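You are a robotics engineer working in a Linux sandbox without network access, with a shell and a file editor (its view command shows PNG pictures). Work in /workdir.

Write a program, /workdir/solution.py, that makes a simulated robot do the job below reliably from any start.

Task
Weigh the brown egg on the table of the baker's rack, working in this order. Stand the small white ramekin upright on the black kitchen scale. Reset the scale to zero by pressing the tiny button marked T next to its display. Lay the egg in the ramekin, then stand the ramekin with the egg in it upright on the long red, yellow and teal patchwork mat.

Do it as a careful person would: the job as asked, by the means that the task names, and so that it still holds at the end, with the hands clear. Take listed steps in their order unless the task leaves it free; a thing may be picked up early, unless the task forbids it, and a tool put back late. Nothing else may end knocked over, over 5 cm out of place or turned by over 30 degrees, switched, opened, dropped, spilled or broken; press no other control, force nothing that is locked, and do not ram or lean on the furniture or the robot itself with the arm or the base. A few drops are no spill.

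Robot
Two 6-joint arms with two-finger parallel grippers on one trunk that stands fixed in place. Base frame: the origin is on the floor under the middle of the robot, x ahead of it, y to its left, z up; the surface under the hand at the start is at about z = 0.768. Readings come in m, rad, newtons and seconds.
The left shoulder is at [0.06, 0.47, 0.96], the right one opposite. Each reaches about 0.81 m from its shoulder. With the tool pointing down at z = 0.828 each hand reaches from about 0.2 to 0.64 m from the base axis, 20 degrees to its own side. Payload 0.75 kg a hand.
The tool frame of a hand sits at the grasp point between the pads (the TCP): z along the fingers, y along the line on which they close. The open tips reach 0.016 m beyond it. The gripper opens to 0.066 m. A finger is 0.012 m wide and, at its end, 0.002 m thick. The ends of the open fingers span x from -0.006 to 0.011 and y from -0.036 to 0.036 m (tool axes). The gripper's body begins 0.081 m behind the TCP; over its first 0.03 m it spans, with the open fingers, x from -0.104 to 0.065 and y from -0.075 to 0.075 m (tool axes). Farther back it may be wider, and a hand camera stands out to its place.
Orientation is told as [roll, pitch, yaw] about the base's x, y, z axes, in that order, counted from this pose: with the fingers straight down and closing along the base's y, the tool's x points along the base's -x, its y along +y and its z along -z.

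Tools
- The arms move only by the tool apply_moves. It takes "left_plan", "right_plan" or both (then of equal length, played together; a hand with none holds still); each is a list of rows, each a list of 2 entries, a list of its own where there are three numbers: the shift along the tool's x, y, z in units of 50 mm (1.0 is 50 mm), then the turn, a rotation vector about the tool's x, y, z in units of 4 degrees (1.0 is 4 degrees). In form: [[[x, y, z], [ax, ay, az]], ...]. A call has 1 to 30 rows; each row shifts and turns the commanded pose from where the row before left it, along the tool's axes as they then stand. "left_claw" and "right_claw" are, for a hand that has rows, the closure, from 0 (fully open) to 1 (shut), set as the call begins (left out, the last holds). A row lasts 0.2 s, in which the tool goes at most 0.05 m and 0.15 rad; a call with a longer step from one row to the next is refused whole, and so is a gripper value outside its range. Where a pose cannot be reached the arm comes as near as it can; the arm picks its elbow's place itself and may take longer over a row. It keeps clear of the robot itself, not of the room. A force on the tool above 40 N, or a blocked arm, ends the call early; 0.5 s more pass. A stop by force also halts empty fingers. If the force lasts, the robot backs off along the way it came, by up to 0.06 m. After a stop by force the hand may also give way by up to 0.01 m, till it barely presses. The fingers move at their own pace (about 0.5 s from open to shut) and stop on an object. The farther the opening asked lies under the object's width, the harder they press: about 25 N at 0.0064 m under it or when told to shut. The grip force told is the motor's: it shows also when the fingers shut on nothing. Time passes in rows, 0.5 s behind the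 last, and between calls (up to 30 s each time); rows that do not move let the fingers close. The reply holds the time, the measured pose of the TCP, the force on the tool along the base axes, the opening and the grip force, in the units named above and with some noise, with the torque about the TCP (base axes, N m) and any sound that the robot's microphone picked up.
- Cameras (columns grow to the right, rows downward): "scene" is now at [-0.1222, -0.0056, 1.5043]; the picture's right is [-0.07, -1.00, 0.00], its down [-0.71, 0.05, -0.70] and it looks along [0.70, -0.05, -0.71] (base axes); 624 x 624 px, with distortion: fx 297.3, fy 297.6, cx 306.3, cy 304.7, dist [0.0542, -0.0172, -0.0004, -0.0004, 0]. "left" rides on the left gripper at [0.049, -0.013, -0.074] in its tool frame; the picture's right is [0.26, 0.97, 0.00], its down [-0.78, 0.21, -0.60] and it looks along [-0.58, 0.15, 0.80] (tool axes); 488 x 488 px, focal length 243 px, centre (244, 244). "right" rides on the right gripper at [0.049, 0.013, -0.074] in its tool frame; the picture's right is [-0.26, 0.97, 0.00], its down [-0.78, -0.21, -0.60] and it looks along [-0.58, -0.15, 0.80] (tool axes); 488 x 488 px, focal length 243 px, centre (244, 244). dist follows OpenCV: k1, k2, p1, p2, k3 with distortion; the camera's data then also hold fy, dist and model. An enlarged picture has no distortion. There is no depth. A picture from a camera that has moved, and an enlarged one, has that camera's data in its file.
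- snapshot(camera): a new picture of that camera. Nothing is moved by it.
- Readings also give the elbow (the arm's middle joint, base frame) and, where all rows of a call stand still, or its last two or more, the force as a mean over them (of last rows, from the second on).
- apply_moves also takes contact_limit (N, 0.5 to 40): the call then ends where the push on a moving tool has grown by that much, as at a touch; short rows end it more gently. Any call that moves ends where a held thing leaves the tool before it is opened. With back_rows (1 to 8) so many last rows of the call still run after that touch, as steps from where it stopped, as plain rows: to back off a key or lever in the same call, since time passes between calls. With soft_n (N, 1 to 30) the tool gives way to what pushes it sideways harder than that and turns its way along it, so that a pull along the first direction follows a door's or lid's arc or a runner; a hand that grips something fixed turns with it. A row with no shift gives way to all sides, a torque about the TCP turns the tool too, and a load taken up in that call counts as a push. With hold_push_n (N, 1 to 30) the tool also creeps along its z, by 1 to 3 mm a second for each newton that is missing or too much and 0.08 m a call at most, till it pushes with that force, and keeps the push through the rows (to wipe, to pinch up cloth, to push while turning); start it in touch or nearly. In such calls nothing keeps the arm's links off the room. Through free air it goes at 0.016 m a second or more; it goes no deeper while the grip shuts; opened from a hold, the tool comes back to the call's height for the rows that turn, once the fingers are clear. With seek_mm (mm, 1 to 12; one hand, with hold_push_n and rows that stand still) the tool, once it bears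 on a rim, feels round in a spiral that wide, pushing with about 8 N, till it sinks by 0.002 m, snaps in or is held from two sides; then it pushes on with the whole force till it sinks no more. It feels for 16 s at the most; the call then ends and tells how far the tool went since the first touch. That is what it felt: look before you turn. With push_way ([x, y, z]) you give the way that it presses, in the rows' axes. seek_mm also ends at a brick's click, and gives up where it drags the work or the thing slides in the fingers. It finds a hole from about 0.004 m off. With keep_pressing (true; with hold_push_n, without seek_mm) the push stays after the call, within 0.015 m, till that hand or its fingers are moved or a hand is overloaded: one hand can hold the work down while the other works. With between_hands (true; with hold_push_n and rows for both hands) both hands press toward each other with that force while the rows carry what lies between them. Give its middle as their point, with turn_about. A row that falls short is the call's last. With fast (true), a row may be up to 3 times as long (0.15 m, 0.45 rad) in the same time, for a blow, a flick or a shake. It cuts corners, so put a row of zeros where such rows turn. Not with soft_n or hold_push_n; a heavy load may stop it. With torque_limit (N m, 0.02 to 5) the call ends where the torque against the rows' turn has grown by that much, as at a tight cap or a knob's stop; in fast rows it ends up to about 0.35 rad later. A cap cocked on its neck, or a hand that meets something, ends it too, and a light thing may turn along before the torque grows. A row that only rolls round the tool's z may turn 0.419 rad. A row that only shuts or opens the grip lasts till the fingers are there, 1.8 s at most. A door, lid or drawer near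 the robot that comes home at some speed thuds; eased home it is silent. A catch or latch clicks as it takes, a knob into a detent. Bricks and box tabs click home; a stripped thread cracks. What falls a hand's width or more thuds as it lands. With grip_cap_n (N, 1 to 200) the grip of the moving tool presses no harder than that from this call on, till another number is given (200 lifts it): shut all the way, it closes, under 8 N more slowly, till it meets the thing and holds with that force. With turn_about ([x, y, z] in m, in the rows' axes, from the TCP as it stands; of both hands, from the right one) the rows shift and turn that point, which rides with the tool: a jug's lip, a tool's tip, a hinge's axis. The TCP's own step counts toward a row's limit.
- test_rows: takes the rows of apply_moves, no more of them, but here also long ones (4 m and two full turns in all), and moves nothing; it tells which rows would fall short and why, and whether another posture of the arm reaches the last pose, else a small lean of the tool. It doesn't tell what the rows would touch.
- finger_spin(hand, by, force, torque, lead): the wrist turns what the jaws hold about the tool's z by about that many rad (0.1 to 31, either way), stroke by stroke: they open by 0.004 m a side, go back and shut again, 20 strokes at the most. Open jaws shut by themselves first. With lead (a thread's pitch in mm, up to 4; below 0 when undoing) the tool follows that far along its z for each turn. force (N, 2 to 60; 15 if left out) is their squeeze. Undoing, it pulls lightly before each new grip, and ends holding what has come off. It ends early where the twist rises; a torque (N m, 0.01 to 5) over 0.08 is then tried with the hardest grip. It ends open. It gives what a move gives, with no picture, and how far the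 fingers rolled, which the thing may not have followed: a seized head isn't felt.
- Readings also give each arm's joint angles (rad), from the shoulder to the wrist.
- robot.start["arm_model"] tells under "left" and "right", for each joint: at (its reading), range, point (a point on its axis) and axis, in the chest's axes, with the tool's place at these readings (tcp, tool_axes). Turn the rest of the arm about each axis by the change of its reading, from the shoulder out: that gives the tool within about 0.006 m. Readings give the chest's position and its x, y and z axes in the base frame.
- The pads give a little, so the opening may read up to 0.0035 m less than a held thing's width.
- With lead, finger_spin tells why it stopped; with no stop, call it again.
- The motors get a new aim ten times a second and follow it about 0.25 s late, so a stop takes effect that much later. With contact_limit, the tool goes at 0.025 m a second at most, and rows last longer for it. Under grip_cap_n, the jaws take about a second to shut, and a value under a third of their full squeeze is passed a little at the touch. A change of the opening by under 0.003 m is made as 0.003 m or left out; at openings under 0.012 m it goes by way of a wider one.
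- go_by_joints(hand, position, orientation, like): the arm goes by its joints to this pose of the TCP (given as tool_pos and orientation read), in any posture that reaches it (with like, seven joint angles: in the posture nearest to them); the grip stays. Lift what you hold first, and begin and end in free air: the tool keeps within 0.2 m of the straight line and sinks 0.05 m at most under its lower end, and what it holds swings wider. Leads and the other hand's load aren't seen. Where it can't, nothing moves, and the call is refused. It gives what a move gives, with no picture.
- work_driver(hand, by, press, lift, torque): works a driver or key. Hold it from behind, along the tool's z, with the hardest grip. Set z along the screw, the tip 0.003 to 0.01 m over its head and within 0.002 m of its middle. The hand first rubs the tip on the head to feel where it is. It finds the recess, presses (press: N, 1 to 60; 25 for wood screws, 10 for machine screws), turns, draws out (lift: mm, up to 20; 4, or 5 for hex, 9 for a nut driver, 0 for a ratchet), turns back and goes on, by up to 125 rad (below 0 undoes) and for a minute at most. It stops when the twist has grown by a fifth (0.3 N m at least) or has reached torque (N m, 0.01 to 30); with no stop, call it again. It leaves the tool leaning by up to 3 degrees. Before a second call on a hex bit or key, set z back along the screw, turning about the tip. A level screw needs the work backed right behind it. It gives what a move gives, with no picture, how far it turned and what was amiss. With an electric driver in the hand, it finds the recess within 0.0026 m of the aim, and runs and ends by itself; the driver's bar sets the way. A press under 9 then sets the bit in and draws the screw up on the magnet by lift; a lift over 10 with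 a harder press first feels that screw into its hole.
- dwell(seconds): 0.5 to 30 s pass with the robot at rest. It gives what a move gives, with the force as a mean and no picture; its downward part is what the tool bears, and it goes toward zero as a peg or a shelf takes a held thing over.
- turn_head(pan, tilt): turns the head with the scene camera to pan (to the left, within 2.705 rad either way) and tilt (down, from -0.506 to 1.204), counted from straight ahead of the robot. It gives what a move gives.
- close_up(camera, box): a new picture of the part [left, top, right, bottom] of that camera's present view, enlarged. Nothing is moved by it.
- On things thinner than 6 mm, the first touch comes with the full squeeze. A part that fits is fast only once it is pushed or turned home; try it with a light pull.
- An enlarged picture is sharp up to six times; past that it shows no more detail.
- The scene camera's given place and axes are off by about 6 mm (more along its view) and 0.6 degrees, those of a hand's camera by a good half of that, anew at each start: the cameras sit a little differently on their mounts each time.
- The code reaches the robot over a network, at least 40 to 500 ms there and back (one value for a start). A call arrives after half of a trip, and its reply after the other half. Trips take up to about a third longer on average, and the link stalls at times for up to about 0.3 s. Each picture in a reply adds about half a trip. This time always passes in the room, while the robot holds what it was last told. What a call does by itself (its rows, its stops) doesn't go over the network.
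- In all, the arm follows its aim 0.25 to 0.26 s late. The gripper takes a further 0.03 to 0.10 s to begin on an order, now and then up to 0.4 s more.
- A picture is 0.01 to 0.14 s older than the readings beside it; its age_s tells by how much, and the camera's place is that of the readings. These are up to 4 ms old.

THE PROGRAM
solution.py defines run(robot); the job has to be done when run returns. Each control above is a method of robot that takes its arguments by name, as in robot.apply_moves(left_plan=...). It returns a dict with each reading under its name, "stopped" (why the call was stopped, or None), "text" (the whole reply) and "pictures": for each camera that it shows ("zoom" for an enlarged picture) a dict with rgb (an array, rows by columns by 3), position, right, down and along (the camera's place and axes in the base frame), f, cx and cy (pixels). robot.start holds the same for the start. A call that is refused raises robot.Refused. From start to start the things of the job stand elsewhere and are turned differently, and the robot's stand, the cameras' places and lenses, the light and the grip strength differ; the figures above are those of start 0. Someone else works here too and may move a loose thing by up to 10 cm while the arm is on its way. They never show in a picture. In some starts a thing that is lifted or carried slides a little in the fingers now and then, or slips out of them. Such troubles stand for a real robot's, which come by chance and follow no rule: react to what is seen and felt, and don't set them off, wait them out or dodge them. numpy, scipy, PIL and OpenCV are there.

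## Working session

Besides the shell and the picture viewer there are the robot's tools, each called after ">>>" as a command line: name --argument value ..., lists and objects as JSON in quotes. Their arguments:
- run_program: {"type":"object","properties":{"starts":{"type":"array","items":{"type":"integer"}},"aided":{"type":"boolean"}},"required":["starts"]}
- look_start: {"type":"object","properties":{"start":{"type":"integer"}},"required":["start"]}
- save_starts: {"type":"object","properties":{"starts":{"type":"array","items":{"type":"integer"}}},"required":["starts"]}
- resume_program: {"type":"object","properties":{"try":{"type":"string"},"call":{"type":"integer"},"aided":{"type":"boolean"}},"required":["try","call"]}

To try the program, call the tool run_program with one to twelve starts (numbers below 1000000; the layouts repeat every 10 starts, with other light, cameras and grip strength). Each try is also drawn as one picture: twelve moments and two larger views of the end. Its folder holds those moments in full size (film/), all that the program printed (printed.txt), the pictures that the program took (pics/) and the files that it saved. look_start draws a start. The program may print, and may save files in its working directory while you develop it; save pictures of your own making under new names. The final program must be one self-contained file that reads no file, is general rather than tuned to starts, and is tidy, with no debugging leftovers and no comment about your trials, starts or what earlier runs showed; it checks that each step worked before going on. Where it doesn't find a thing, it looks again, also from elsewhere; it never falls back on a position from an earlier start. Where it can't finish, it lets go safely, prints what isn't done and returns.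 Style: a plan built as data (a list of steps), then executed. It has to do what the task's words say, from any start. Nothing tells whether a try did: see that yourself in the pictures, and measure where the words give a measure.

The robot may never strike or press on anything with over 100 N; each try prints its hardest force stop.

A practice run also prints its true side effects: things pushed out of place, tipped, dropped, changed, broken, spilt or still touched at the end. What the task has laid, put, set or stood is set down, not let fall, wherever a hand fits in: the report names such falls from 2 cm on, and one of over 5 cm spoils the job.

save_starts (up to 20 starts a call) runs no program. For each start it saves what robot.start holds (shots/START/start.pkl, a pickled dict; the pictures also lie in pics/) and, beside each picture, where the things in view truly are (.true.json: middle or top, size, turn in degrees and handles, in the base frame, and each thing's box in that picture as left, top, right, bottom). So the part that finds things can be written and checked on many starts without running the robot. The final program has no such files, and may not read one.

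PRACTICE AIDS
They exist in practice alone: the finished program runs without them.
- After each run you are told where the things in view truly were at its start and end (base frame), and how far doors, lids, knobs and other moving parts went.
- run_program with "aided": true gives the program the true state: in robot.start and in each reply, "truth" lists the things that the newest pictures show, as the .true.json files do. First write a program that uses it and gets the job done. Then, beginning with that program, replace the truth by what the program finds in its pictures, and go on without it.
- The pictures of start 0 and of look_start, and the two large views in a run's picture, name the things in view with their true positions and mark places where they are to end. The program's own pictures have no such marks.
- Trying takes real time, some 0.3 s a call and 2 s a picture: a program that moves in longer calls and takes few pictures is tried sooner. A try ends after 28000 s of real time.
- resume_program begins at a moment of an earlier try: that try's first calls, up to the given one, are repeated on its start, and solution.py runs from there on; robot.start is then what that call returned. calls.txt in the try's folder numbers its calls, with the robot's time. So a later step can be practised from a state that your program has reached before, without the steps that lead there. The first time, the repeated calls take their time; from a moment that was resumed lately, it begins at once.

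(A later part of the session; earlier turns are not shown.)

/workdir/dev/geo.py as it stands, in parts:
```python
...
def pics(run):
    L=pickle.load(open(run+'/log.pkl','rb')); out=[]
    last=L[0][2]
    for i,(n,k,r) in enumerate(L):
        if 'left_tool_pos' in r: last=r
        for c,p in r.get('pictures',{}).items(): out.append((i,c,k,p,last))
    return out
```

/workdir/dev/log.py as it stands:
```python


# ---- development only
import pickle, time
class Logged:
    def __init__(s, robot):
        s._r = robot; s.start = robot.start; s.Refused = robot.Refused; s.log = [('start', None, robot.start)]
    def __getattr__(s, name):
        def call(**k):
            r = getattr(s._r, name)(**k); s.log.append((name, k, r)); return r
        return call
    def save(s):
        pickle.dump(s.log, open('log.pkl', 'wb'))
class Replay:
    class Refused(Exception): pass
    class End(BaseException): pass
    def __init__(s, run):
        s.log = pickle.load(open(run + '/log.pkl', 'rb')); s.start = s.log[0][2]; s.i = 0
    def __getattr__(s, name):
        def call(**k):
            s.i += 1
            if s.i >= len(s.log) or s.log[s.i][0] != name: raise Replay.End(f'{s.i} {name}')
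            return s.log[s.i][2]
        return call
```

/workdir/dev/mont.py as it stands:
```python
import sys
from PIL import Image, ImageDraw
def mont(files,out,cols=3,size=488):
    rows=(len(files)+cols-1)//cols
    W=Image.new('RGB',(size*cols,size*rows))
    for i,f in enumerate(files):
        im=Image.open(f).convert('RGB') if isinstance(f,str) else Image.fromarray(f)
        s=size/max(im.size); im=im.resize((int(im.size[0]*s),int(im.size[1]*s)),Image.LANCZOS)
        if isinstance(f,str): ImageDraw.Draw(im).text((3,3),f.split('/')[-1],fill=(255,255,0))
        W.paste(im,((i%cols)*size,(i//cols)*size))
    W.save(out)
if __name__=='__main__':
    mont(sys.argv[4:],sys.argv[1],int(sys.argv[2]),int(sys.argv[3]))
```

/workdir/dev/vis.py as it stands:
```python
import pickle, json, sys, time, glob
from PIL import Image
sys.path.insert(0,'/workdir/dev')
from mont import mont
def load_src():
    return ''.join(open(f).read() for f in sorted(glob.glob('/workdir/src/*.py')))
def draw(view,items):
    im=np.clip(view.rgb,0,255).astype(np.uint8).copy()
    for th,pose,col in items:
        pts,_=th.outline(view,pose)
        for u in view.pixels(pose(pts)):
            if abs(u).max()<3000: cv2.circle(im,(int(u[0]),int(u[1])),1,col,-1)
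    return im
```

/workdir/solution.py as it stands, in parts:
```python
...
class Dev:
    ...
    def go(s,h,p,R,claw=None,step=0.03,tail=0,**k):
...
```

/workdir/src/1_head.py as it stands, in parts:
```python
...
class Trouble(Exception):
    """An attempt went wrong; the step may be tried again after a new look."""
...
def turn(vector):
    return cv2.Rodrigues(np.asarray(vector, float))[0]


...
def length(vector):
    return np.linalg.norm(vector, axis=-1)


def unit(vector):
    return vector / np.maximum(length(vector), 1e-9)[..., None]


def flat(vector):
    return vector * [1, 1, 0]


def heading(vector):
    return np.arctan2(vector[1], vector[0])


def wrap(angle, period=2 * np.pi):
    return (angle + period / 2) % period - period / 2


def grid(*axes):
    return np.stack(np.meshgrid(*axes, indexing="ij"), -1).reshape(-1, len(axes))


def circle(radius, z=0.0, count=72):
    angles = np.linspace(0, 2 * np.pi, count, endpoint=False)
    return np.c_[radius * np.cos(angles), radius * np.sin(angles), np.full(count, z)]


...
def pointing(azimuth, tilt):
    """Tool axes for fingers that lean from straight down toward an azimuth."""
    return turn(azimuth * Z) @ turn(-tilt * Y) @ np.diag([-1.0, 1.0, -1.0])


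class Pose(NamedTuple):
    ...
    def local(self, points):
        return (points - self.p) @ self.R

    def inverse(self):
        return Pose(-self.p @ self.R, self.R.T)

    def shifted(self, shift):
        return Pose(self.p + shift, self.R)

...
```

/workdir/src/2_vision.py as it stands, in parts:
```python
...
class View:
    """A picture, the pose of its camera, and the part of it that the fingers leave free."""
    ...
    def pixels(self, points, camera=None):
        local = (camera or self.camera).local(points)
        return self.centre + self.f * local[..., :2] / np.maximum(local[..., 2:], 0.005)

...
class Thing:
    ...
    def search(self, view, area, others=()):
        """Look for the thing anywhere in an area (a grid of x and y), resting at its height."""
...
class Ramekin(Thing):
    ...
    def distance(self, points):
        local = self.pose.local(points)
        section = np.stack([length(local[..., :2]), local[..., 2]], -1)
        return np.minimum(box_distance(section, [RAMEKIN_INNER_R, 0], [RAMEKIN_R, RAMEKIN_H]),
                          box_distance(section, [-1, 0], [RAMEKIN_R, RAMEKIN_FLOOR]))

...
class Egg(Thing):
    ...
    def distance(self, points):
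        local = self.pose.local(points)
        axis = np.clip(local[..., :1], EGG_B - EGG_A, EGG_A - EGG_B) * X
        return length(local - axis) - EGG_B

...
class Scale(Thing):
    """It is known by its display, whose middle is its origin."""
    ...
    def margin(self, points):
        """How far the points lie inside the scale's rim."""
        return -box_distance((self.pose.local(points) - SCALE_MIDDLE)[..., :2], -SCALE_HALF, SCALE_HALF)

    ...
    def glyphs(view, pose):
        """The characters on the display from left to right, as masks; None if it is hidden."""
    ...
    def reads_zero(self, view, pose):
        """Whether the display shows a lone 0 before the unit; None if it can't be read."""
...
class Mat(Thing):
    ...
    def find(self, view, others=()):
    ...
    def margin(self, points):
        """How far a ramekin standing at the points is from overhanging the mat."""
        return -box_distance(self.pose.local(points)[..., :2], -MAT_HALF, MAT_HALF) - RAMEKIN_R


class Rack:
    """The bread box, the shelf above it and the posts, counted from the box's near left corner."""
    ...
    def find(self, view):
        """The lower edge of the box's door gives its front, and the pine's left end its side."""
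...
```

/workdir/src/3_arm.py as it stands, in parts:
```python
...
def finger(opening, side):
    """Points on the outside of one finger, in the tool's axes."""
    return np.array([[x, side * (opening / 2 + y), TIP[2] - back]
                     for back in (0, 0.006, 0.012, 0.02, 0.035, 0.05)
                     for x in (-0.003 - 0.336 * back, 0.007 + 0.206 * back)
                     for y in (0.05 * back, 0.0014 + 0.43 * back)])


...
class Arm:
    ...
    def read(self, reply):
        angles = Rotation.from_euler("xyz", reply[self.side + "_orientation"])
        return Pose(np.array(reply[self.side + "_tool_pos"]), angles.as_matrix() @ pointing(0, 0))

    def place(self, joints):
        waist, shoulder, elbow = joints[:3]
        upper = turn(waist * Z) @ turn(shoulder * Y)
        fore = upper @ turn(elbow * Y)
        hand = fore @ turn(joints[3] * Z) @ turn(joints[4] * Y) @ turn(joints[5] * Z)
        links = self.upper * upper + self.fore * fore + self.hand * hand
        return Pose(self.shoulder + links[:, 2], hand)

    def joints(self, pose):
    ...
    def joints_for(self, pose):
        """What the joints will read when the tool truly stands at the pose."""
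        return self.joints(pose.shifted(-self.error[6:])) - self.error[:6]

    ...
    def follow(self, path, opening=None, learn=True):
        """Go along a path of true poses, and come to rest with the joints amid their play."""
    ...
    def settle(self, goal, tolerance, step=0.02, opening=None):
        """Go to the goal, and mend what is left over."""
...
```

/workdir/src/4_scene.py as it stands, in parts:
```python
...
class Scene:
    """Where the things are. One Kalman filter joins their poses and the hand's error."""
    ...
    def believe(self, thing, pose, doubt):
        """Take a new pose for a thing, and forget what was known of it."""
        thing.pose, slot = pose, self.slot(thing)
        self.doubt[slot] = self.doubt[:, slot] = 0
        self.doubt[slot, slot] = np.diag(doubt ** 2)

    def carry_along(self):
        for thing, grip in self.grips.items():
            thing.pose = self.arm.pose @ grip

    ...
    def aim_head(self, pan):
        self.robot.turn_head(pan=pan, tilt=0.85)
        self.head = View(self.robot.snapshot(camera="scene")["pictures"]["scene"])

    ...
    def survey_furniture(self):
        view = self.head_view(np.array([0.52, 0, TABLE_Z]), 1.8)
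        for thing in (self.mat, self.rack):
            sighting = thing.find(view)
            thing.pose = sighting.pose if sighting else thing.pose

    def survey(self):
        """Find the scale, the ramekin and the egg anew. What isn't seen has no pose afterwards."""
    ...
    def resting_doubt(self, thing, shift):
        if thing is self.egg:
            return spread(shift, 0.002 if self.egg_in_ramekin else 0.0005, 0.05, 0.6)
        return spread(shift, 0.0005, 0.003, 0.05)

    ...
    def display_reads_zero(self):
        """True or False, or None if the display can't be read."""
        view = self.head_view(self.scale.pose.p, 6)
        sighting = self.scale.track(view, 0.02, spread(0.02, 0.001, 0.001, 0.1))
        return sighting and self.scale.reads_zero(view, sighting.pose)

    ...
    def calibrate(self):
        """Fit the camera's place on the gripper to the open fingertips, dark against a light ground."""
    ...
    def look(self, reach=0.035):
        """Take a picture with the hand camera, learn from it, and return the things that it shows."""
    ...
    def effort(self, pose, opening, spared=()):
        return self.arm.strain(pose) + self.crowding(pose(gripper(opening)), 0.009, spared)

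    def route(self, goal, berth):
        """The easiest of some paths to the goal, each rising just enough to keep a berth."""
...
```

View /workdir/m0.png

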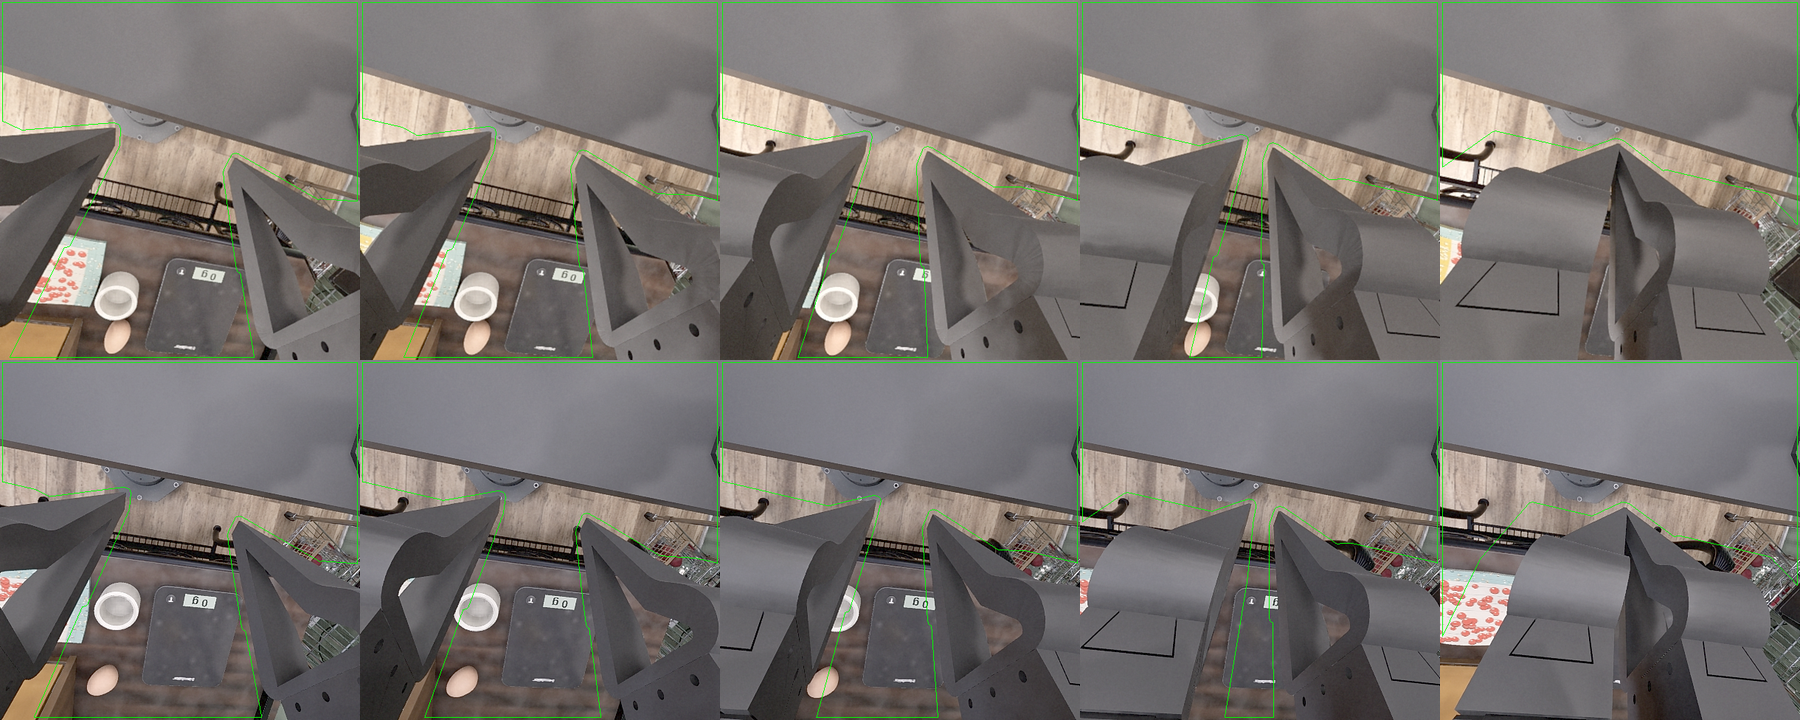

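```bash
cd /workdir && cat > src/5_job.py <<'E'


# ---------------------------------------------------------------------------- doing

PARKING = {"left": Pose(np.array([0.25, 0.33, 0.99]), pointing(-30 * DEG, 0)),
           "right": Pose(np.array([0.25, -0.42, 1.02]), pointing(0, 0))}
FINGERTIP_VIEWS = [Pose(np.array([0.225, y, 0.99]), pointing(0, tilt * DEG))
                   for y, tilt in [(0.1, -26), (0.04, -22), (0.16, -30)]]
WALL_R = (RAMEKIN_R + RAMEKIN_INNER_R) / 2
EGG_HOLD = TIP - 0.007 * Z
EGG_FORCE = 10


def cheapest(options, what):
    """The choice of the cheapest (cost, choice) pair, unless even that one is too hard."""
    cost, choice = min(options, key=lambda option: option[0], default=(np.inf, None))
    if cost > 60:
        raise Trouble(f"there is no way to {what}")
    return choice


def holding(axes, point, at):
    """The tool pose with these axes that brings a point of the tool to a place."""
    return Pose(at - axes @ point, axes)


class Job:
    def __init__(self, robot):
        self.arm, self.spare = Arm(robot, "left"), Arm(robot, "right")
        self.scene = Scene(robot, self.arm)
        self.scale, self.ramekin, self.egg = self.scene.things
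        self.taken_from = None
        self.presses = 0
        self.tared = self.weighed = False

    def prepare(self):
        self.spare.go(PARKING["right"], 0.035)
        for pose in FINGERTIP_VIEWS:
            self.arm.go(pose, 0.035, OPEN)
            if self.scene.calibrate():
                break
        self.arm.go(PARKING["left"], 0.035)
        self.scene.aim_head(0.0)

    def take_stock(self):
        scene = self.scene
        scene.survey_furniture()
        scene.survey()

    # Moves that all steps share.

    def outward(self, point):
        return heading(point - self.arm.shoulder)

    def travel(self, goal, opening=None):
        self.arm.follow(self.scene.route(goal, 0.011 if self.scene.grips else 0.02), opening)

    def park(self):
        self.travel(PARKING["left"])

    def see(self, thing):
        """Look at a thing with the hand camera, and return how far it is from where it was thought."""
        before = self.arm.pose.local(thing.pose.p)
        if thing not in self.scene.look() and thing not in self.scene.look(0.12):
            raise Trouble(f"the {thing.name} isn't where it was")
        return length(self.arm.pose.local(thing.pose.p) - before)

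    def close_in(self, thing, choose, opening, height):
        """Bring the hand to a height above the pose that choose gives, and return that pose."""
        for _ in range(4):
            goal = choose()
            self.travel(goal.shifted(0.02 * Z - 0.055 * goal.R[:, 2]), OPEN)
            if self.see(thing) > 0.03:
                continue
            goal = choose()
            offset = goal.p - thing.pose.p
            self.arm.settle(goal.shifted(height * Z), 0.003, opening=opening)
            if self.see(thing) < 0.008:
                return Pose(thing.pose.p + offset, goal.R)
            self.arm.go(self.arm.pose.shifted(0.02 * Z))
        raise Trouble(f"the {thing.name} doesn't stay put")

    def take(self, things, force, widths):
        """Shut the fingers, lift a little, and make sure that the thing came along."""
        arm, scene = self.arm, self.scene
        self.taken_from = things[0].pose.p
        arm.grip(0, force)
        scene.grips = {thing: arm.pose.inverse() @ thing.pose for thing in things}
        if widths[0] < arm.opening < widths[1]:
            arm.settle(arm.pose.shifted(0.014 * Z), 0.004, 0.005)
        if not widths[0] < arm.opening < widths[1]:
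            scene.grips = {}
            raise Trouble(f"the {things[0].name} isn't in the fingers")
        scene.look()

    def let_go(self, opening, shift=np.zeros(3)):
        """Open no wider than needed, and draw the fingers up and away."""
        arm, scene = self.arm, self.scene
        scene.carry_along()
        for thing in scene.grips:
            scene.believe(thing, thing.pose, scene.resting_doubt(thing, 0.004))
        scene.grips = {}
        goal = arm.pose.shifted(shift)
        arm.go(goal, opening=opening, learn=False)
        arm.go(goal.shifted(0.03 * Z), 0.006)

    def placings(self, thing, grip, places):
        """Ways to bring a held thing to any of the (cost, point) places, keeping its lean to the tool."""
        level = Pose(np.zeros(3), turn(-heading(grip.inverse().R[:, 1] * [1, -1, 0]) * 0 * Z)) @ grip.inverse()
        azimuth = heading(np.cross(level.R[:, 1], Z))
        for (cost, point), swing in product(places, np.arange(-45, 46, 15) * DEG):
            pose = Pose(point, turn((self.outward(point) + swing - azimuth) * Z)) @ level
            yield cost + swing ** 2 + self.scene.effort(pose, 0.02, [thing, self.egg]), pose

    # The ramekin.

    def pan_places(self):
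        spots = np.vstack([np.zeros(3), circle(0.015, count=4)])
        return [(60 * length(spot), self.scale.pose(PAN + spot)) for spot in spots]

    def mat_places(self):
        mat = self.scene.mat
        spots = mat.pose(grid(np.arange(-0.19, 0.2, 0.01), [-0.012, 0, 0.012], [0]))
        spots = spots[np.argsort(length(spots - self.arm.shoulder))[:18]]
        return [((0.028 / max(mat.margin(spot), 0.001)) ** 4, spot) for spot in spots]

    def rim_grasp(self, azimuth, tilt, side, depth):
        axes = pointing(azimuth, tilt)
        wall = self.ramekin.pose.p + side * WALL_R * axes[:, 1] + (RAMEKIN_H - depth / 2) * Z
        return holding(axes, TIP - depth / 2 / np.cos(tilt) * Z, wall)

    def choose_rim_grasp(self, places, depth):
        """A grasp of the wall that suits the places too; with the egg inside, beside the egg."""
        ramekin, options = self.ramekin, []
        outward = self.outward(ramekin.pose.p)
        if self.scene.egg_in_ramekin:
            along = outward + wrap(self.egg.pose.yaw - outward, np.pi)
            azimuths = [(12 * skew ** 2, along + end + skew)
                        for skew in np.arange(-30, 31, 10) * DEG for end in (0, -np.pi, np.pi)]
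        else:
            azimuths = [(swing ** 2, outward + swing) for swing in np.arange(-75, 76, 15) * DEG]
        for tilt, side in product(np.arange(0, 46, 5) * DEG, (-1, 1)):
            grip = self.rim_grasp(0, tilt, side, depth).inverse() @ Pose(ramekin.pose.p)
            later = min(cost for cost, _ in self.placings(ramekin, grip, places))
            for cost, azimuth in azimuths:
                pose = self.rim_grasp(azimuth, tilt, side, depth)
                options.append((cost + later + 2 * tilt ** 2 + self.scene.effort(pose, 0.03, [ramekin]
                                + [self.egg] * self.scene.egg_in_ramekin), pose))
        return cheapest(options, "take the ramekin")

    def take_ramekin(self, places):
        arm, ramekin = self.arm, self.ramekin
        loaded = self.scene.egg_in_ramekin
        depth, opening = (0.012, 0.016) if loaded else (0.018, 0.032)
        grasp = self.close_in(ramekin, lambda: self.choose_rim_grasp(places(self), depth), opening, depth + 0.012)
        out = unit(flat(grasp.p - ramekin.pose.p) @ grasp.R[:, 1] * grasp.R[:, 1])
        arm.settle(grasp.shifted((depth + 0.005) * Z), 0.001, 0.004)
        arm.go(grasp.shifted(0.0025 * out * loaded), 0.003)
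        self.scene.look()
        if arm.pose.p[2] - grasp.p[2] > 0.005:
            raise Trouble("a finger doesn't get into the ramekin")
        self.take([ramekin, self.egg] if loaded else [ramekin], 200, (0.003, 0.014))

    def stand_ramekin(self, places):
        arm, scene, ramekin = self.arm, self.scene, self.ramekin

        def choose():
            return cheapest(self.placings(ramekin, scene.grips[ramekin], places(self)), "stand the ramekin there")

        self.travel(choose().shifted(0.014 * Z))
        scene.look()
        goal = choose()
        arm.settle(goal.shifted(0.008 * Z), 0.003, 0.01)
        arm.go(goal.shifted(-0.004 * Z), 0.003, learn=False)
        scene.carry_along()
        out = unit(flat(goal.p - ramekin.pose.p) @ goal.R[:, 1] * goal.R[:, 1])
        self.let_go(*((0.015, 0.002 * out) if self.egg in scene.grips else (0.03,)))

    # The button.

    def choose_press(self):
        button = self.scale.pose(BUTTON)
        options = []
        for swing, tilt in product(np.arange(-60, 61, 15) * DEG, np.arange(0, 31, 5) * DEG):
            pose = holding(pointing(self.outward(button) + swing, tilt), TIP, button)
            options.append((swing ** 2 + 8 * tilt ** 2 + self.scene.effort(pose, 0, [self.scale]), pose))
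        return cheapest(options, "press the button")

    def press_tare(self):
        arm = self.arm
        touch = self.close_in(self.scale, self.choose_press, 0.05, 0.02)
        arm.grip(0)
        arm.settle(touch.shifted(0.006 * Z), 0.0012, 0.005)
        self.presses += 1
        arm.go(touch.shifted(-0.011 * min(self.presses, 4) * Z), 0.003, learn=False)
        arm.go(touch.shifted(0.025 * Z), 0.008, learn=False)

    # The egg.

    def choose_egg_grasp(self):
        egg, options = self.egg, []
        outward = self.outward(egg.pose.p)
        for swing, tilt in product(np.arange(-90, 91, 7.5) * DEG, np.arange(0, 61, 5) * DEG):
            skew = wrap(outward + swing - egg.pose.yaw, np.pi)
            pose = holding(pointing(outward + swing, tilt), EGG_HOLD, egg.pose.p)
            cost = min(30 * skew ** 2, 12) + 2 * tilt ** 2
            options.append((cost + self.scene.effort(pose, OPEN, [egg]), pose))
        return cheapest(options, "take the egg")

    def take_egg(self):
        grasp = self.close_in(self.egg, self.choose_egg_grasp, OPEN, 0.025)
        self.arm.settle(grasp, 0.0015, 0.005)
        self.scene.look()
        self.take([self.egg], EGG_FORCE, (0.034, 0.061))

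    def choose_egg_release(self):
        """Over the middle of the ramekin, and as low as the fingers fit in."""
        ramekin, grip, options = self.ramekin, self.scene.grips[self.egg], []
        fingers = np.vstack([finger(self.arm.opening + 0.008, side) for side in (-1, 1)])
        heights = np.arange(RAMEKIN_FLOOR + EGG_B + 0.002, 0.07, 0.001)
        for swing, tilt in product(np.arange(-30, 31, 15) * DEG, np.arange(0, 41, 5) * DEG):
            pose = holding(pointing(self.outward(ramekin.pose.p) + swing, tilt), grip.p, ramekin.pose.p)
            gaps = ramekin.distance(pose(fingers) + heights[:, None, None] * Z).min(1)
            height = heights[np.argmax(gaps > 0.0005)]
            pose = pose.shifted(height * Z)
            options.append((4 * swing ** 2 + 200 * height + self.scene.effort(pose, OPEN, [ramekin]), pose))
        return cheapest(options, "lay the egg in the ramekin")

    def lay_egg(self):
        arm = self.arm
        goal = self.choose_egg_release()
        self.travel(goal.shifted(0.035 * Z))
        self.see(self.ramekin)
        goal = self.choose_egg_release()
        arm.settle(goal.shifted(0.018 * Z), 0.001, 0.008)
        self.scene.look()
        arm.settle(self.choose_egg_release(), 0.002, 0.003)
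        self.let_go(min(arm.opening + 0.008, OPEN))
E
cat > build.sh <<'E'
#!/bin/sh
# usage: build.sh [dev run file]
cd /workdir
if [ -n "$1" ]; then cat src/*.py dev/log.py "$1" > solution.py; else cat src/*.py > solution.py; fi
python3 -m py_compile solution.py
E
chmod +x build.sh
cat > dev/trace.py <<'E'
np.set_printoptions(suppress=True, linewidth=200, precision=1)
def _wrap(cls, name, after):
    f = getattr(cls, name)
    def g(self, *a, **k):
        t0 = time.process_time()
        r = f(self, *a, **k); after(self, r, time.process_time() - t0, *a, **k); return r
    setattr(cls, name, g)
def _n(robot): return robot.i if isinstance(robot, Replay) else len(robot.log) - 1
_out = open('trace.txt', 'w')
def say(*a): print(*a, file=_out, flush=True)
def _follow(s, r, dt, path, *a, **k):
    g = path[-1]
    say(_n(s.robot), s.side[0], 'move', len(path), g.p * 1000, 'miss', (s.pose.p - g.p) * 1000, 'q', ((s.joints(s.reading) - s.joints_for(g)) * 1000).round(), 'F', s.reply[s.side + '_force'], 'w', s.opening, 't', s.reply['time'])
_wrap(Arm, 'follow', _follow)
_wrap(Arm, 'grip', lambda s, r, dt, *a: say(_n(s.robot), 'grip', a, r, s.reply['left_finger_force']))
def _show(t): return f"{t.name} {t.pose.p * 1000} y{t.pose.yaw / DEG:.0f} t{np.arccos(np.clip(t.pose.R[2, 2], -1, 1)) / DEG:.0f}" if t.pose else t.name + ' none'
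_wrap(Scene, 'look', lambda s, r, dt, *a: say(_n(s.robot), f'look {dt:.1f}s', [_show(t) for t in r], 'e', s.arm.error[:6] / DEG, s.arm.error[6:] * 1000, [(t.name, g.p * 1000) for t, g in s.grips.items()]))
_wrap(Scene, 'survey', lambda s, r, dt, *a: say(_n(s.robot), f'survey {dt:.1f}s', [_show(t) for t in s.things + [s.mat, s.rack]]))
_wrap(Scene, 'calibrate', lambda s, r, dt: say(_n(s.robot), 'calibrate', r, (s.mount.p - s.told_mount.p) * 1000))
_wrap(Scene, 'display_reads_zero', lambda s, r, dt: say(_n(s.robot), 'zero?', r))
_wrap(Scene, 'route', lambda s, r, dt, g, b: say(f'  route {dt:.1f}s top', round(max(p.p[2] for p in r), 3)))
def _pose(s, r, dt, *a):
    say(f'  choose {dt:.1f}s az', round(heading(np.cross(r.R[:, 1], Z)) / DEG), 'tilt', round(np.arccos(-r.R[2, 2]) / DEG), 'q', s.arm.joints_for(r).round(2).tolist())
for _name in [n for n in dir(Job) if n.startswith('choose')]: _wrap(Job, _name, _pose)
E
cat > dev/run1.py <<'E'
def run(robot):
    if not isinstance(robot, Replay): robot = Logged(robot)
    try:
        job = Job(robot); sc = job.scene
        job.prepare(); job.take_stock(); sc.display_reads_zero()
        job.take_ramekin(Job.pan_places); job.stand_ramekin(Job.pan_places); job.park(); sc.survey(); sc.display_reads_zero()
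        job.press_tare(); job.park(); sc.display_reads_zero()
        job.take_egg(); job.lay_egg(); job.park(); sc.survey(); sc.display_reads_zero()
        job.take_ramekin(Job.mat_places); job.stand_ramekin(Job.mat_places); job.park(); sc.survey(); sc.display_reads_zero()
    except Trouble as e:
        print('TROUBLE', e); say('TROUBLE', e)
    finally:
        if isinstance(robot, Logged): robot.save()
E
cat dev/trace.py dev/run1.py > dev/cur.py; ./build.sh dev/cur.py
python3 - <<'E'
s=open('/workdir/src/5_job.py').read()
s=s.replace("level = Pose(np.zeros(3), turn(-heading(grip.inverse().R[:, 1] * [1, -1, 0]) * 0 * Z)) @ grip.inverse()","level = grip.inverse()")
open('/workdir/src/5_job.py','w').write(s)
E
./build.sh dev/cur.py
cat > t.py <<'E'
exec(open('dev/vis.py').read()); exec(load_src())
from geo import pics
np.set_printoptions(suppress=True,linewidth=200,precision=2)
ims=[]
def undist(p,box):
    l,t,r,b=box; k=624/(r-l); K=np.array([[p['f'],0,p['cx']-.5],[0,p['fy'],p['cy']-.5],[0,0,1]])
    q=dict(p); q['f']=p['f']*k; q['cx']=(p['cx']-l)*k; q['cy']=(p['cy']-t)*k
    m=cv2.initUndistortRectifyMap(K,np.array(p['dist']),None,np.array([[q['f'],0,q['cx']-.5],[0,q['f'],q['cy']-.5],[0,0,1]]),(624,624),cv2.CV_32FC1)
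    q['rgb']=cv2.remap(p['rgb'],*m,cv2.INTER_CUBIC); return q
for run in ['002_start0','003_start6','003_start8']:
    L=pickle.load(open(f'runs/{run}/log.pkl','rb')); T={t['name']:t for t in L[0][2]['truth']}
    for i,c,k,p,l in [x for x in pics('runs/'+run) if x[1]=='scene'][1:2]:
        u=View(p).pixels(np.array([.52,0,.77])); v=View(undist(p,[u[0]-173,u[1]-173,u[0]+173,u[1]+173]))
        m=Mat(); g=m.find(v); r=Rack().find(v)
        print(run,g and (g.pose.p,g.pose.yaw/DEG,g.support),T['quilted table mat']['centre'],r and (r.pose.p,r.pose.yaw/DEG),T['bread box door']['pivot'])
        ims.append(draw(v,[(m,g.pose,(0,255,0))] if g else []))
    for i,c,k,p,l in [x for x in pics('runs/'+run) if x[1]=='zoom' and x[2]['camera']=='scene']:
        v=View(p); s=Scale(); g=s.search(v,TABLE_AREA); print(i,p['f'],g and s.reads_zero(v,g.pose), g and [x.shape for x in s.glyphs(v,g.pose) or []])
mont(ims,'m0.png',3,624)
E
python3 t.py
```

```text
1 1433.4 True [(51, 34), (55, 36)]
17 935.1 True [(50, 35), (54, 37)]
20 935.1 True [(50, 35), (54, 37)]
23 935.1 None None
003_start6 (array([ 0.43, -0.28,  0.78]), np.float64(88.5411543076131), np.float64(0.6946296357574244)) [0.431, -0.283, 0.773] (array([ 0.54, -0.06,  0.77]), np.float64(-0.5586616627828528)) [0.54, -0.265, 0.788]
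7 1366.8 True [(51, 34), (53, 35)]
74 1366.8 True [(50, 34), (54, 36)]
003_start8 (array([ 0.47, -0.23,  0.78]), np.float64(90.10375760494718), np.float64(0.7708120077227419)) [0.481, -0.232, 0.773] (array([ 0.57, -0.01,  0.77]), np.float64(-1.2246051068590957)) [0.59, -0.215, 0.788]
7 1191.6 True [(50, 34), (53, 35)]
74 1191.6 True [(50, 33), (53, 35)]
```

View /workdir/m0.png

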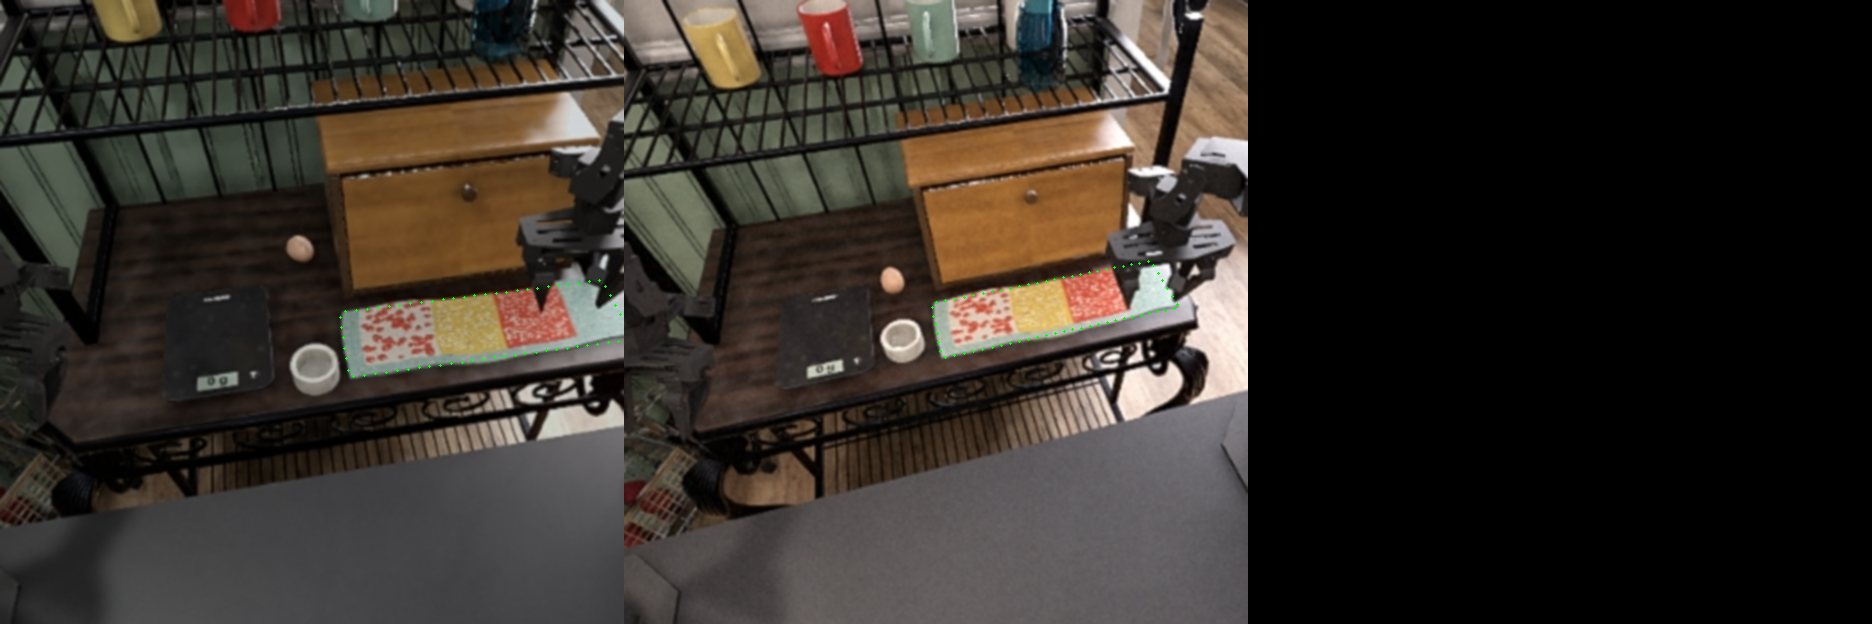

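>>> run_program --starts '[0]' --aided true

```text
start 0: the program crashed; ended at 103 s after 58 calls; force stops 0; side effects: hen egg is still touched; picture: runs/006_start0/film.png
truly, at the start (base frame, m): ramekin middle [0.506, 0.101, 0.787], turned -1.0 degrees; kitchen scale pan top [0.538, 0.26, 0.788], turned -90.0 degrees; kitchen scale tare button middle [0.434, 0.205, 0.789], slid to -0.0 (shut 0.0, open 0.002); hen egg middle [0.595, 0.117, 0.791], turned -16.0 degrees; quilted table mat middle [0.481, -0.183, 0.773], its own corners [[0.552, -0.424, 0.773], [0.551, 0.052, 0.773], [0.413, 0.058, 0.773], [0.414, -0.419, 0.773]], 100% lying open; bread box door middle [0.614, -0.165, 0.882], turned to -0.0 degrees (shut 0.0, open 92.0); kitchen scale middle [0.52, 0.26, 0.779], turned -90.0 degrees; blue canning jar middle [0.665, -0.2, 1.181], turned 90.0 degrees
truly, at the end (base frame, m): ramekin middle [0.536, 0.262, 0.805], turned 26.0 degrees; kitchen scale pan top [0.538, 0.26, 0.788], turned -90.0 degrees; kitchen scale tare button middle [0.434, 0.205, 0.789], slid to -0.0 (shut 0.0, open 0.002); hen egg middle [0.594, 0.119, 0.803], turned -16.0 degrees; quilted table mat middle [0.481, -0.183, 0.773], its own corners [[0.552, -0.424, 0.773], [0.551, 0.052, 0.773], [0.413, 0.058, 0.773], [0.414, -0.419, 0.773]], 100% lying open; kitchen scale middle [0.52, 0.26, 0.779], turned -90.0 degrees; bread box door middle [0.614, -0.165, 0.882], turned to -0.0 degrees (shut 0.0, open 92.0); bread box middle [0.739, -0.165, 0.884], turned -90.0 degrees; mug middle [0.801, 0.12, 1.172], turned 180.0 degrees; mug middle [0.802, 0.285, 1.172], turned -165.0 degrees; mug middle [0.802, -0.045, 1.172], turned 165.0 degrees
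truly, parts that move: kitchen scale tare button slides from 0 (shut) to 2 (open) mm: -0 at the start, -0 to 2 on the way, -0 at the end; bread box door turns from 0 (shut) to 92 (open) degrees: -0 at the start, -0 to -0 on the way, -0 at the end
Traceback (most recent call last):
  File "solution.py", line 1272, in run
    job.take_egg(); job.lay_egg(); job.park(); sc.survey(); sc.display_reads_zero()
                    ~~~~~~~~~~~^^
  File "solution.py", line 1209, in lay_egg
    goal = self.choose_egg_release()
  File "solution.py", line 1246, in g
    r = f(self, *a, **k); after(self, r, time.process_time() - t0, *a, **k); return r
  File "solution.py", line 1200, in choose_egg_release
    pose = holding(pointing(self.outward(ramekin.pose.p) + swing, tilt), grip.p, ramekin.pose.p)
                                         ^^^^^^^^^^^^^^
AttributeError: 'NoneType' object has no attribute 'p'
```

```bash
cd /workdir && cat runs/006_start0/trace.txt; ls runs/006_start0/pics/*.png | xargs -n1 basename | tr '\n' ' '; python3 dev/mont.py m0.png 6 330 $(ls runs/006_start0/pics/*.png | tail -n +4)
```

```text
1 r move 11 [ 250. -420. 1020.] miss [-2.2 -2.   3.6] q [-25. -24.   4.  17.   2. -26.] F [-4.2, -0.6, 0.9] w 0.066 t 3.4
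2 l move 5 [225. 100. 990.] miss [-0.1 -2.2 -1.1] q [-5.  7. -8.  4. -0. -6.] F [5.1, -8.5, 0.7] w 0.066 t 5.7
3 calibrate True [0.1 2.1 1.2]
4 l move 7 [250. 330. 990.] miss [-2.   1.   0.7] q [ -1. -20.  13.  -1. -10.   1.] F [-3.2, 2.2, -3.1] w 0.066 t 8.7
8 survey 1.9s ['scale [441.5 265.4 788. ] y0 t0', 'ramekin [515.1 103.9 770. ] y-4 t0', 'egg [605.8 121.8 791.2] y151 t0', 'mat [ 491.2 -185.8  775. ] y91 t0', 'bread box [599.4  34.8 770. ] y-0 t0']
9 zero? True
  choose 0.2s az -54 tilt 15 q [-0.71, 0.99, 1.03, -0.08, 0.87, 0.27]
  route 0.0s top 0.991
10 l move 21 [481.   96.3 876.1] miss [-0.8  0.7 -0.2] q [ 2. -0.  0. -8.  6.  6.] F [3.6, -3.2, 2.2] w 0.066 t 18.7
11 look 0.1s ['ramekin [517.  104.5 770. ] y-4 t0', 'egg [602.8 120.7 791.2] y-12 t0'] e [ 0.1  0.1  0.  -0.3  0.2 -0.4] [10.5  2.9 -0.5] []
  choose 0.2s az -54 tilt 15 q [-0.73, 0.98, 1.06, -0.07, 0.85, 0.26]
12 l move 3 [491.3  85.3 833. ] miss [-0.6  2.   0.7] q [ 3. -2. -1. -2. 12.  5.] F [-8.6, 6.3, -0.9] w 0.0321 t 21.2
13 look 0.1s ['ramekin [517.2 104.7 770. ] y-4 t0', 'egg [602.5 120.4 791.2] y-16 t0'] e [ 0.2  0.1  0.1 -0.4  0.3 -0.4] [11.6  3.1 -0.3] []
14 l move 3 [491.6  85.5 826. ] miss [-0.2  0.6 -3. ] q [-0.  4.  2.  2. -3. -0.] F [-11.8, 10.5, -1.9] w 0.0321 t 23.4
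15 l move 1 [491.6  85.5 826. ] miss [ 1.6 -1.  -0.1] q [-0.  5. -8.  3.  0.  1.] F [11.4, -10.1, 0.0] w 0.0321 t 24.9
16 l move 1 [491.6  85.5 826. ] miss [-0.5 -0.1 -2.7] q [ 1.  5. -1. -7. -0.  0.] F [11.3, -9.1, -0.3] w 0.0321 t 26.4
17 l move 1 [491.6  85.5 826. ] miss [-1.1  1.8 -3.9] q [-1.  3.  6.  7. -2. -6.] F [3.0, -2.0, -1.4] w 0.0321 t 27.9
18 l move 2 [491.6  85.5 826. ] miss [-0.   0.2 -1.6] q [-0.  3. -1.  2. -0. -1.] F [8.6, -6.4, -2.5] w 0.0321 t 29.8
19 l move 8 [491.6  85.5 803. ] miss [ 2.8 -1.   4. ] q [  2.  -1. -12.  -1.   6.   2.] F [9.9, -7.4, -0.5] w 0.0321 t 32.7
20 look 0.1s ['ramekin [517.3 104.5 770. ] y-4 t0'] e [ 0.2  0.   0.1 -0.5  0.4 -0.7] [12.3  2.6 -0. ] []
21 grip (0, 200) 0.0099 25.0
22 l move 3 [493.8  83.8 821.3] miss [-1.  -0.6 -4.2] q [-1. 11. -8. -5.  7.  0.] F [11.2, -10.0, -3.8] w 0.0099 t 36.0
23 l move 2 [493.8  83.8 821.3] miss [ 0.5  1.2 -1. ] q [ 2. -2.  7. -1. -9. -1.] F [6.4, -4.9, -3.1] w 0.0099 t 37.6
24 look 0.1s ['ramekin [518.5 104.2 783.4] y-2 t3'] e [ 0.2  0.   0.1 -0.5  0.4 -0.7] [12.3  2.6 -0. ] [('ramekin', array([ 9.3, 30.9, 35.1]))]
  route 0.0s top 0.84
25 l move 11 [535.5 238.6 839.9] miss [-0.4 -1.8  1.4] q [-2. -2. -1. -6.  1.  7.] F [8.0, -3.5, -1.7] w 0.0099 t 41.6
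26 look 0.1s ['ramekin [545.6 264.  803.2] y29 t0'] e [ 0.2  0.   0.1 -0.5  0.4 -0.7] [12.3  2.6 -0. ] [('ramekin', array([ 9.4, 30.8, 34.9]))]
27 l move 1 [535.5 238.6 833.7] miss [-0.3 -1.3  2.5] q [-1. -4. -3. -3.  6. -4.] F [3.6, -2.0, -0.7] w 0.0099 t 43.4
28 l move 5 [535.5 238.6 821.7] miss [ 1.1 -1.2  5.7] q [ -2. -10.  -2.   2.   3.   3.] F [-0.2, 0.8, 0.7] w 0.0099 t 45.7
29 l move 1 [536.6 237.5 827.5] miss [-1.2 -0.  -1.1] q [-0. -0.  4. -4. -2.  5.] F [9.1, -5.5, -1.3] w 0.03 t 47.4
30 l move 6 [536.6 237.5 857.5] miss [-1.1  0.1  0.1] q [ 0. -4.  7. -4. -5.  8.] F [-0.9, 0.7, -0.6] w 0.03 t 49.9
  route 0.0s top 0.99
31 l move 21 [250. 330. 990.] miss [1.2 3.9 3.7] q [ 13. -28.   9.   4.  -9.   8.] F [-1.2, 1.9, -2.6] w 0.03 t 55.4
34 survey 2.2s ['scale [441.5 265.4 788. ] y0 t0', 'ramekin none', 'egg [605.2 121.7 791.2] y152 t0', 'mat [ 491.2 -185.8  775. ] y91 t0', 'bread box [599.4  34.8 770. ] y-0 t0']
35 zero? False
  choose 0.0s az -34 tilt 0 q [-0.62, 0.76, 1.43, 0.01, 0.94, -0.01]
  route 0.0s top 0.994
36 l move 17 [443.2 209.3 882. ] miss [-2.2 -1.3  1.4] q [-4. -3.  0. -2.  6. -5.] F [-2.2, 0.9, -0.7] w 0.066 t 63.5
37 look 0.1s ['scale [444.5 264.  788. ] y-0 t0', 'egg [599.5 124.3 791.3] y-12 t3'] e [ 0.2  0.1  0.2 -0.5  0.9 -1.2] [14.4  1.1 -0.5] []
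  choose 0.0s az -34 tilt 0 q [-0.62, 0.76, 1.42, 0.01, 0.94, 0.0]
38 l move 3 [446.  207.8 827. ] miss [ 1.8 -1.6  2. ] q [-1. -1. -7.  0.  1. -2.] F [0.7, -0.3, -0.9] w 0.0498 t 65.7
39 l move 1 [446.  207.8 827. ] miss [-0.   0.2  0.3] q [-1. -1.  0.  3.  1. -4.] F [0.6, 0.2, -1.7] w 0.0498 t 67.2
40 look 0.1s ['scale [444.9 263.6 788. ] y-0 t0', 'egg [599.8 123.9 791.3] y-13 t5'] e [ 0.2  0.1  0.3 -0.5  0.5 -1.1] [14.   1.5  0.8] []
41 grip (0,) 0.0 19.9
42 l move 4 [446.4 207.5 813. ] miss [-0.9 -0.6 -0.1] q [-4. -1.  2.  4. -2. -7.] F [-1.6, 2.8, -1.2] w 0.0 t 70.7
43 l move 6 [446.4 207.5 796. ] miss [-0.3 -0.7  7.1] q [ -1. -15.  -2.  -3.  14.   6.] F [0.0, -0.5, 12.0] w 0.0 t 73.2
44 l move 4 [446.4 207.5 832. ] miss [-0.6  1.8 -3.2] q [ 3.  6.  2. -1.  1.  4.] F [-0.8, 1.5, -3.3] w 0.0 t 75.3
  route 0.0s top 0.99
45 l move 17 [250. 330. 990.] miss [-0.2  1.1  2.1] q [ -2. -18.   7.   6.  -8.   1.] F [2.1, -2.5, 2.3] w 0.0 t 80.0
46 zero? True
  choose 0.1s az -18 tilt 25 q [-0.63, 1.1, 0.87, 0.2, 0.75, -0.41]
  route 0.0s top 0.992
47 l move 25 [575.8 131.5 870.2] miss [-0.3  0.8 -3. ] q [ 1.  8. -7. -4. 10.  4.] F [-5.0, 3.4, -0.1] w 0.0657 t 88.0
48 look 0.0s ['egg [600.3 123.5 791.3] y-15 t5'] e [ 0.2  0.2  0.3 -0.7  1.  -1.1] [13.5  1.9  0.7] []
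  choose 0.1s az -18 tilt 25 q [-0.63, 1.1, 0.86, 0.2, 0.74, -0.41]
49 l move 3 [598.4 124.1 825.3] miss [ 0.4  0.5 -1.3] q [ 3.  4. -4. -7.  2.  9.] F [-4.4, 4.7, -0.5] w 0.0657 t 90.2
50 look 0.0s ['egg [601.4 123.  791.3] y-15 t7'] e [ 0.2  0.1  0.2 -0.6  1.  -1.2] [12.3  2.4  0.8] []
51 l move 5 [599.5 123.6 800.3] miss [-2.9 -3.6 -1.6] q [-7.  3. -0. -2.  0. -5.] F [-12.3, 8.5, -0.6] w 0.0657 t 92.8
52 l move 2 [599.5 123.6 800.3] miss [ 1.1  0.6 -0.4] q [ 2.  2. -1. -1. -3.  1.] F [6.3, -4.2, 0.4] w 0.0657 t 94.5
53 look 0.1s ['egg [601.9 122.6 791.2] y-16 t8'] e [ 0.2  0.   0.2 -0.8  1.  -1.2] [12.1  2.8  1. ] []
54 grip (0, 10) 0.042 8.2
55 l move 3 [600.2 124.3 815.3] miss [ -2.9   1.2 -13. ] q [ 0. 23. -7. -8.  8.  2.] F [7.4, -4.1, -5.0] w 0.042 t 98.8
56 l move 4 [600.2 124.3 815.3] miss [-1.4  0.3 -9.1] q [-2. 15. -1.  5. -4. -9.] F [19.8, -13.2, -4.4] w 0.042 t 100.9
57 l move 3 [600.2 124.3 815.3] miss [-1.1  0.4 -2.1] q [ 0.  3.  0. -4.  3. -0.] F [-0.7, 1.7, -4.9] w 0.042 t 102.8
58 look 0.1s ['egg [599.7 124.3 804.1] y-17 t5'] e [ 0.2  0.   0.2 -0.8  1.  -1.2] [12.1  2.8  1. ] [('egg', array([ 3. , -0.6,  8.3]))]
000_left.png 000_right.png 000_scene.png 004_zoom.png 007_scene.png 008_zoom.png 009_zoom.png 010_zoom.png 013_left.png 015_left.png 024_left.png 028_left.png 031_left.png 040_zoom.png 041_zoom.png 042_zoom.png 043_zoom.png 046_left.png 049_left.png 057_zoom.png 060_left.png 062_left.png 066_left.png 072_left.png 
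```

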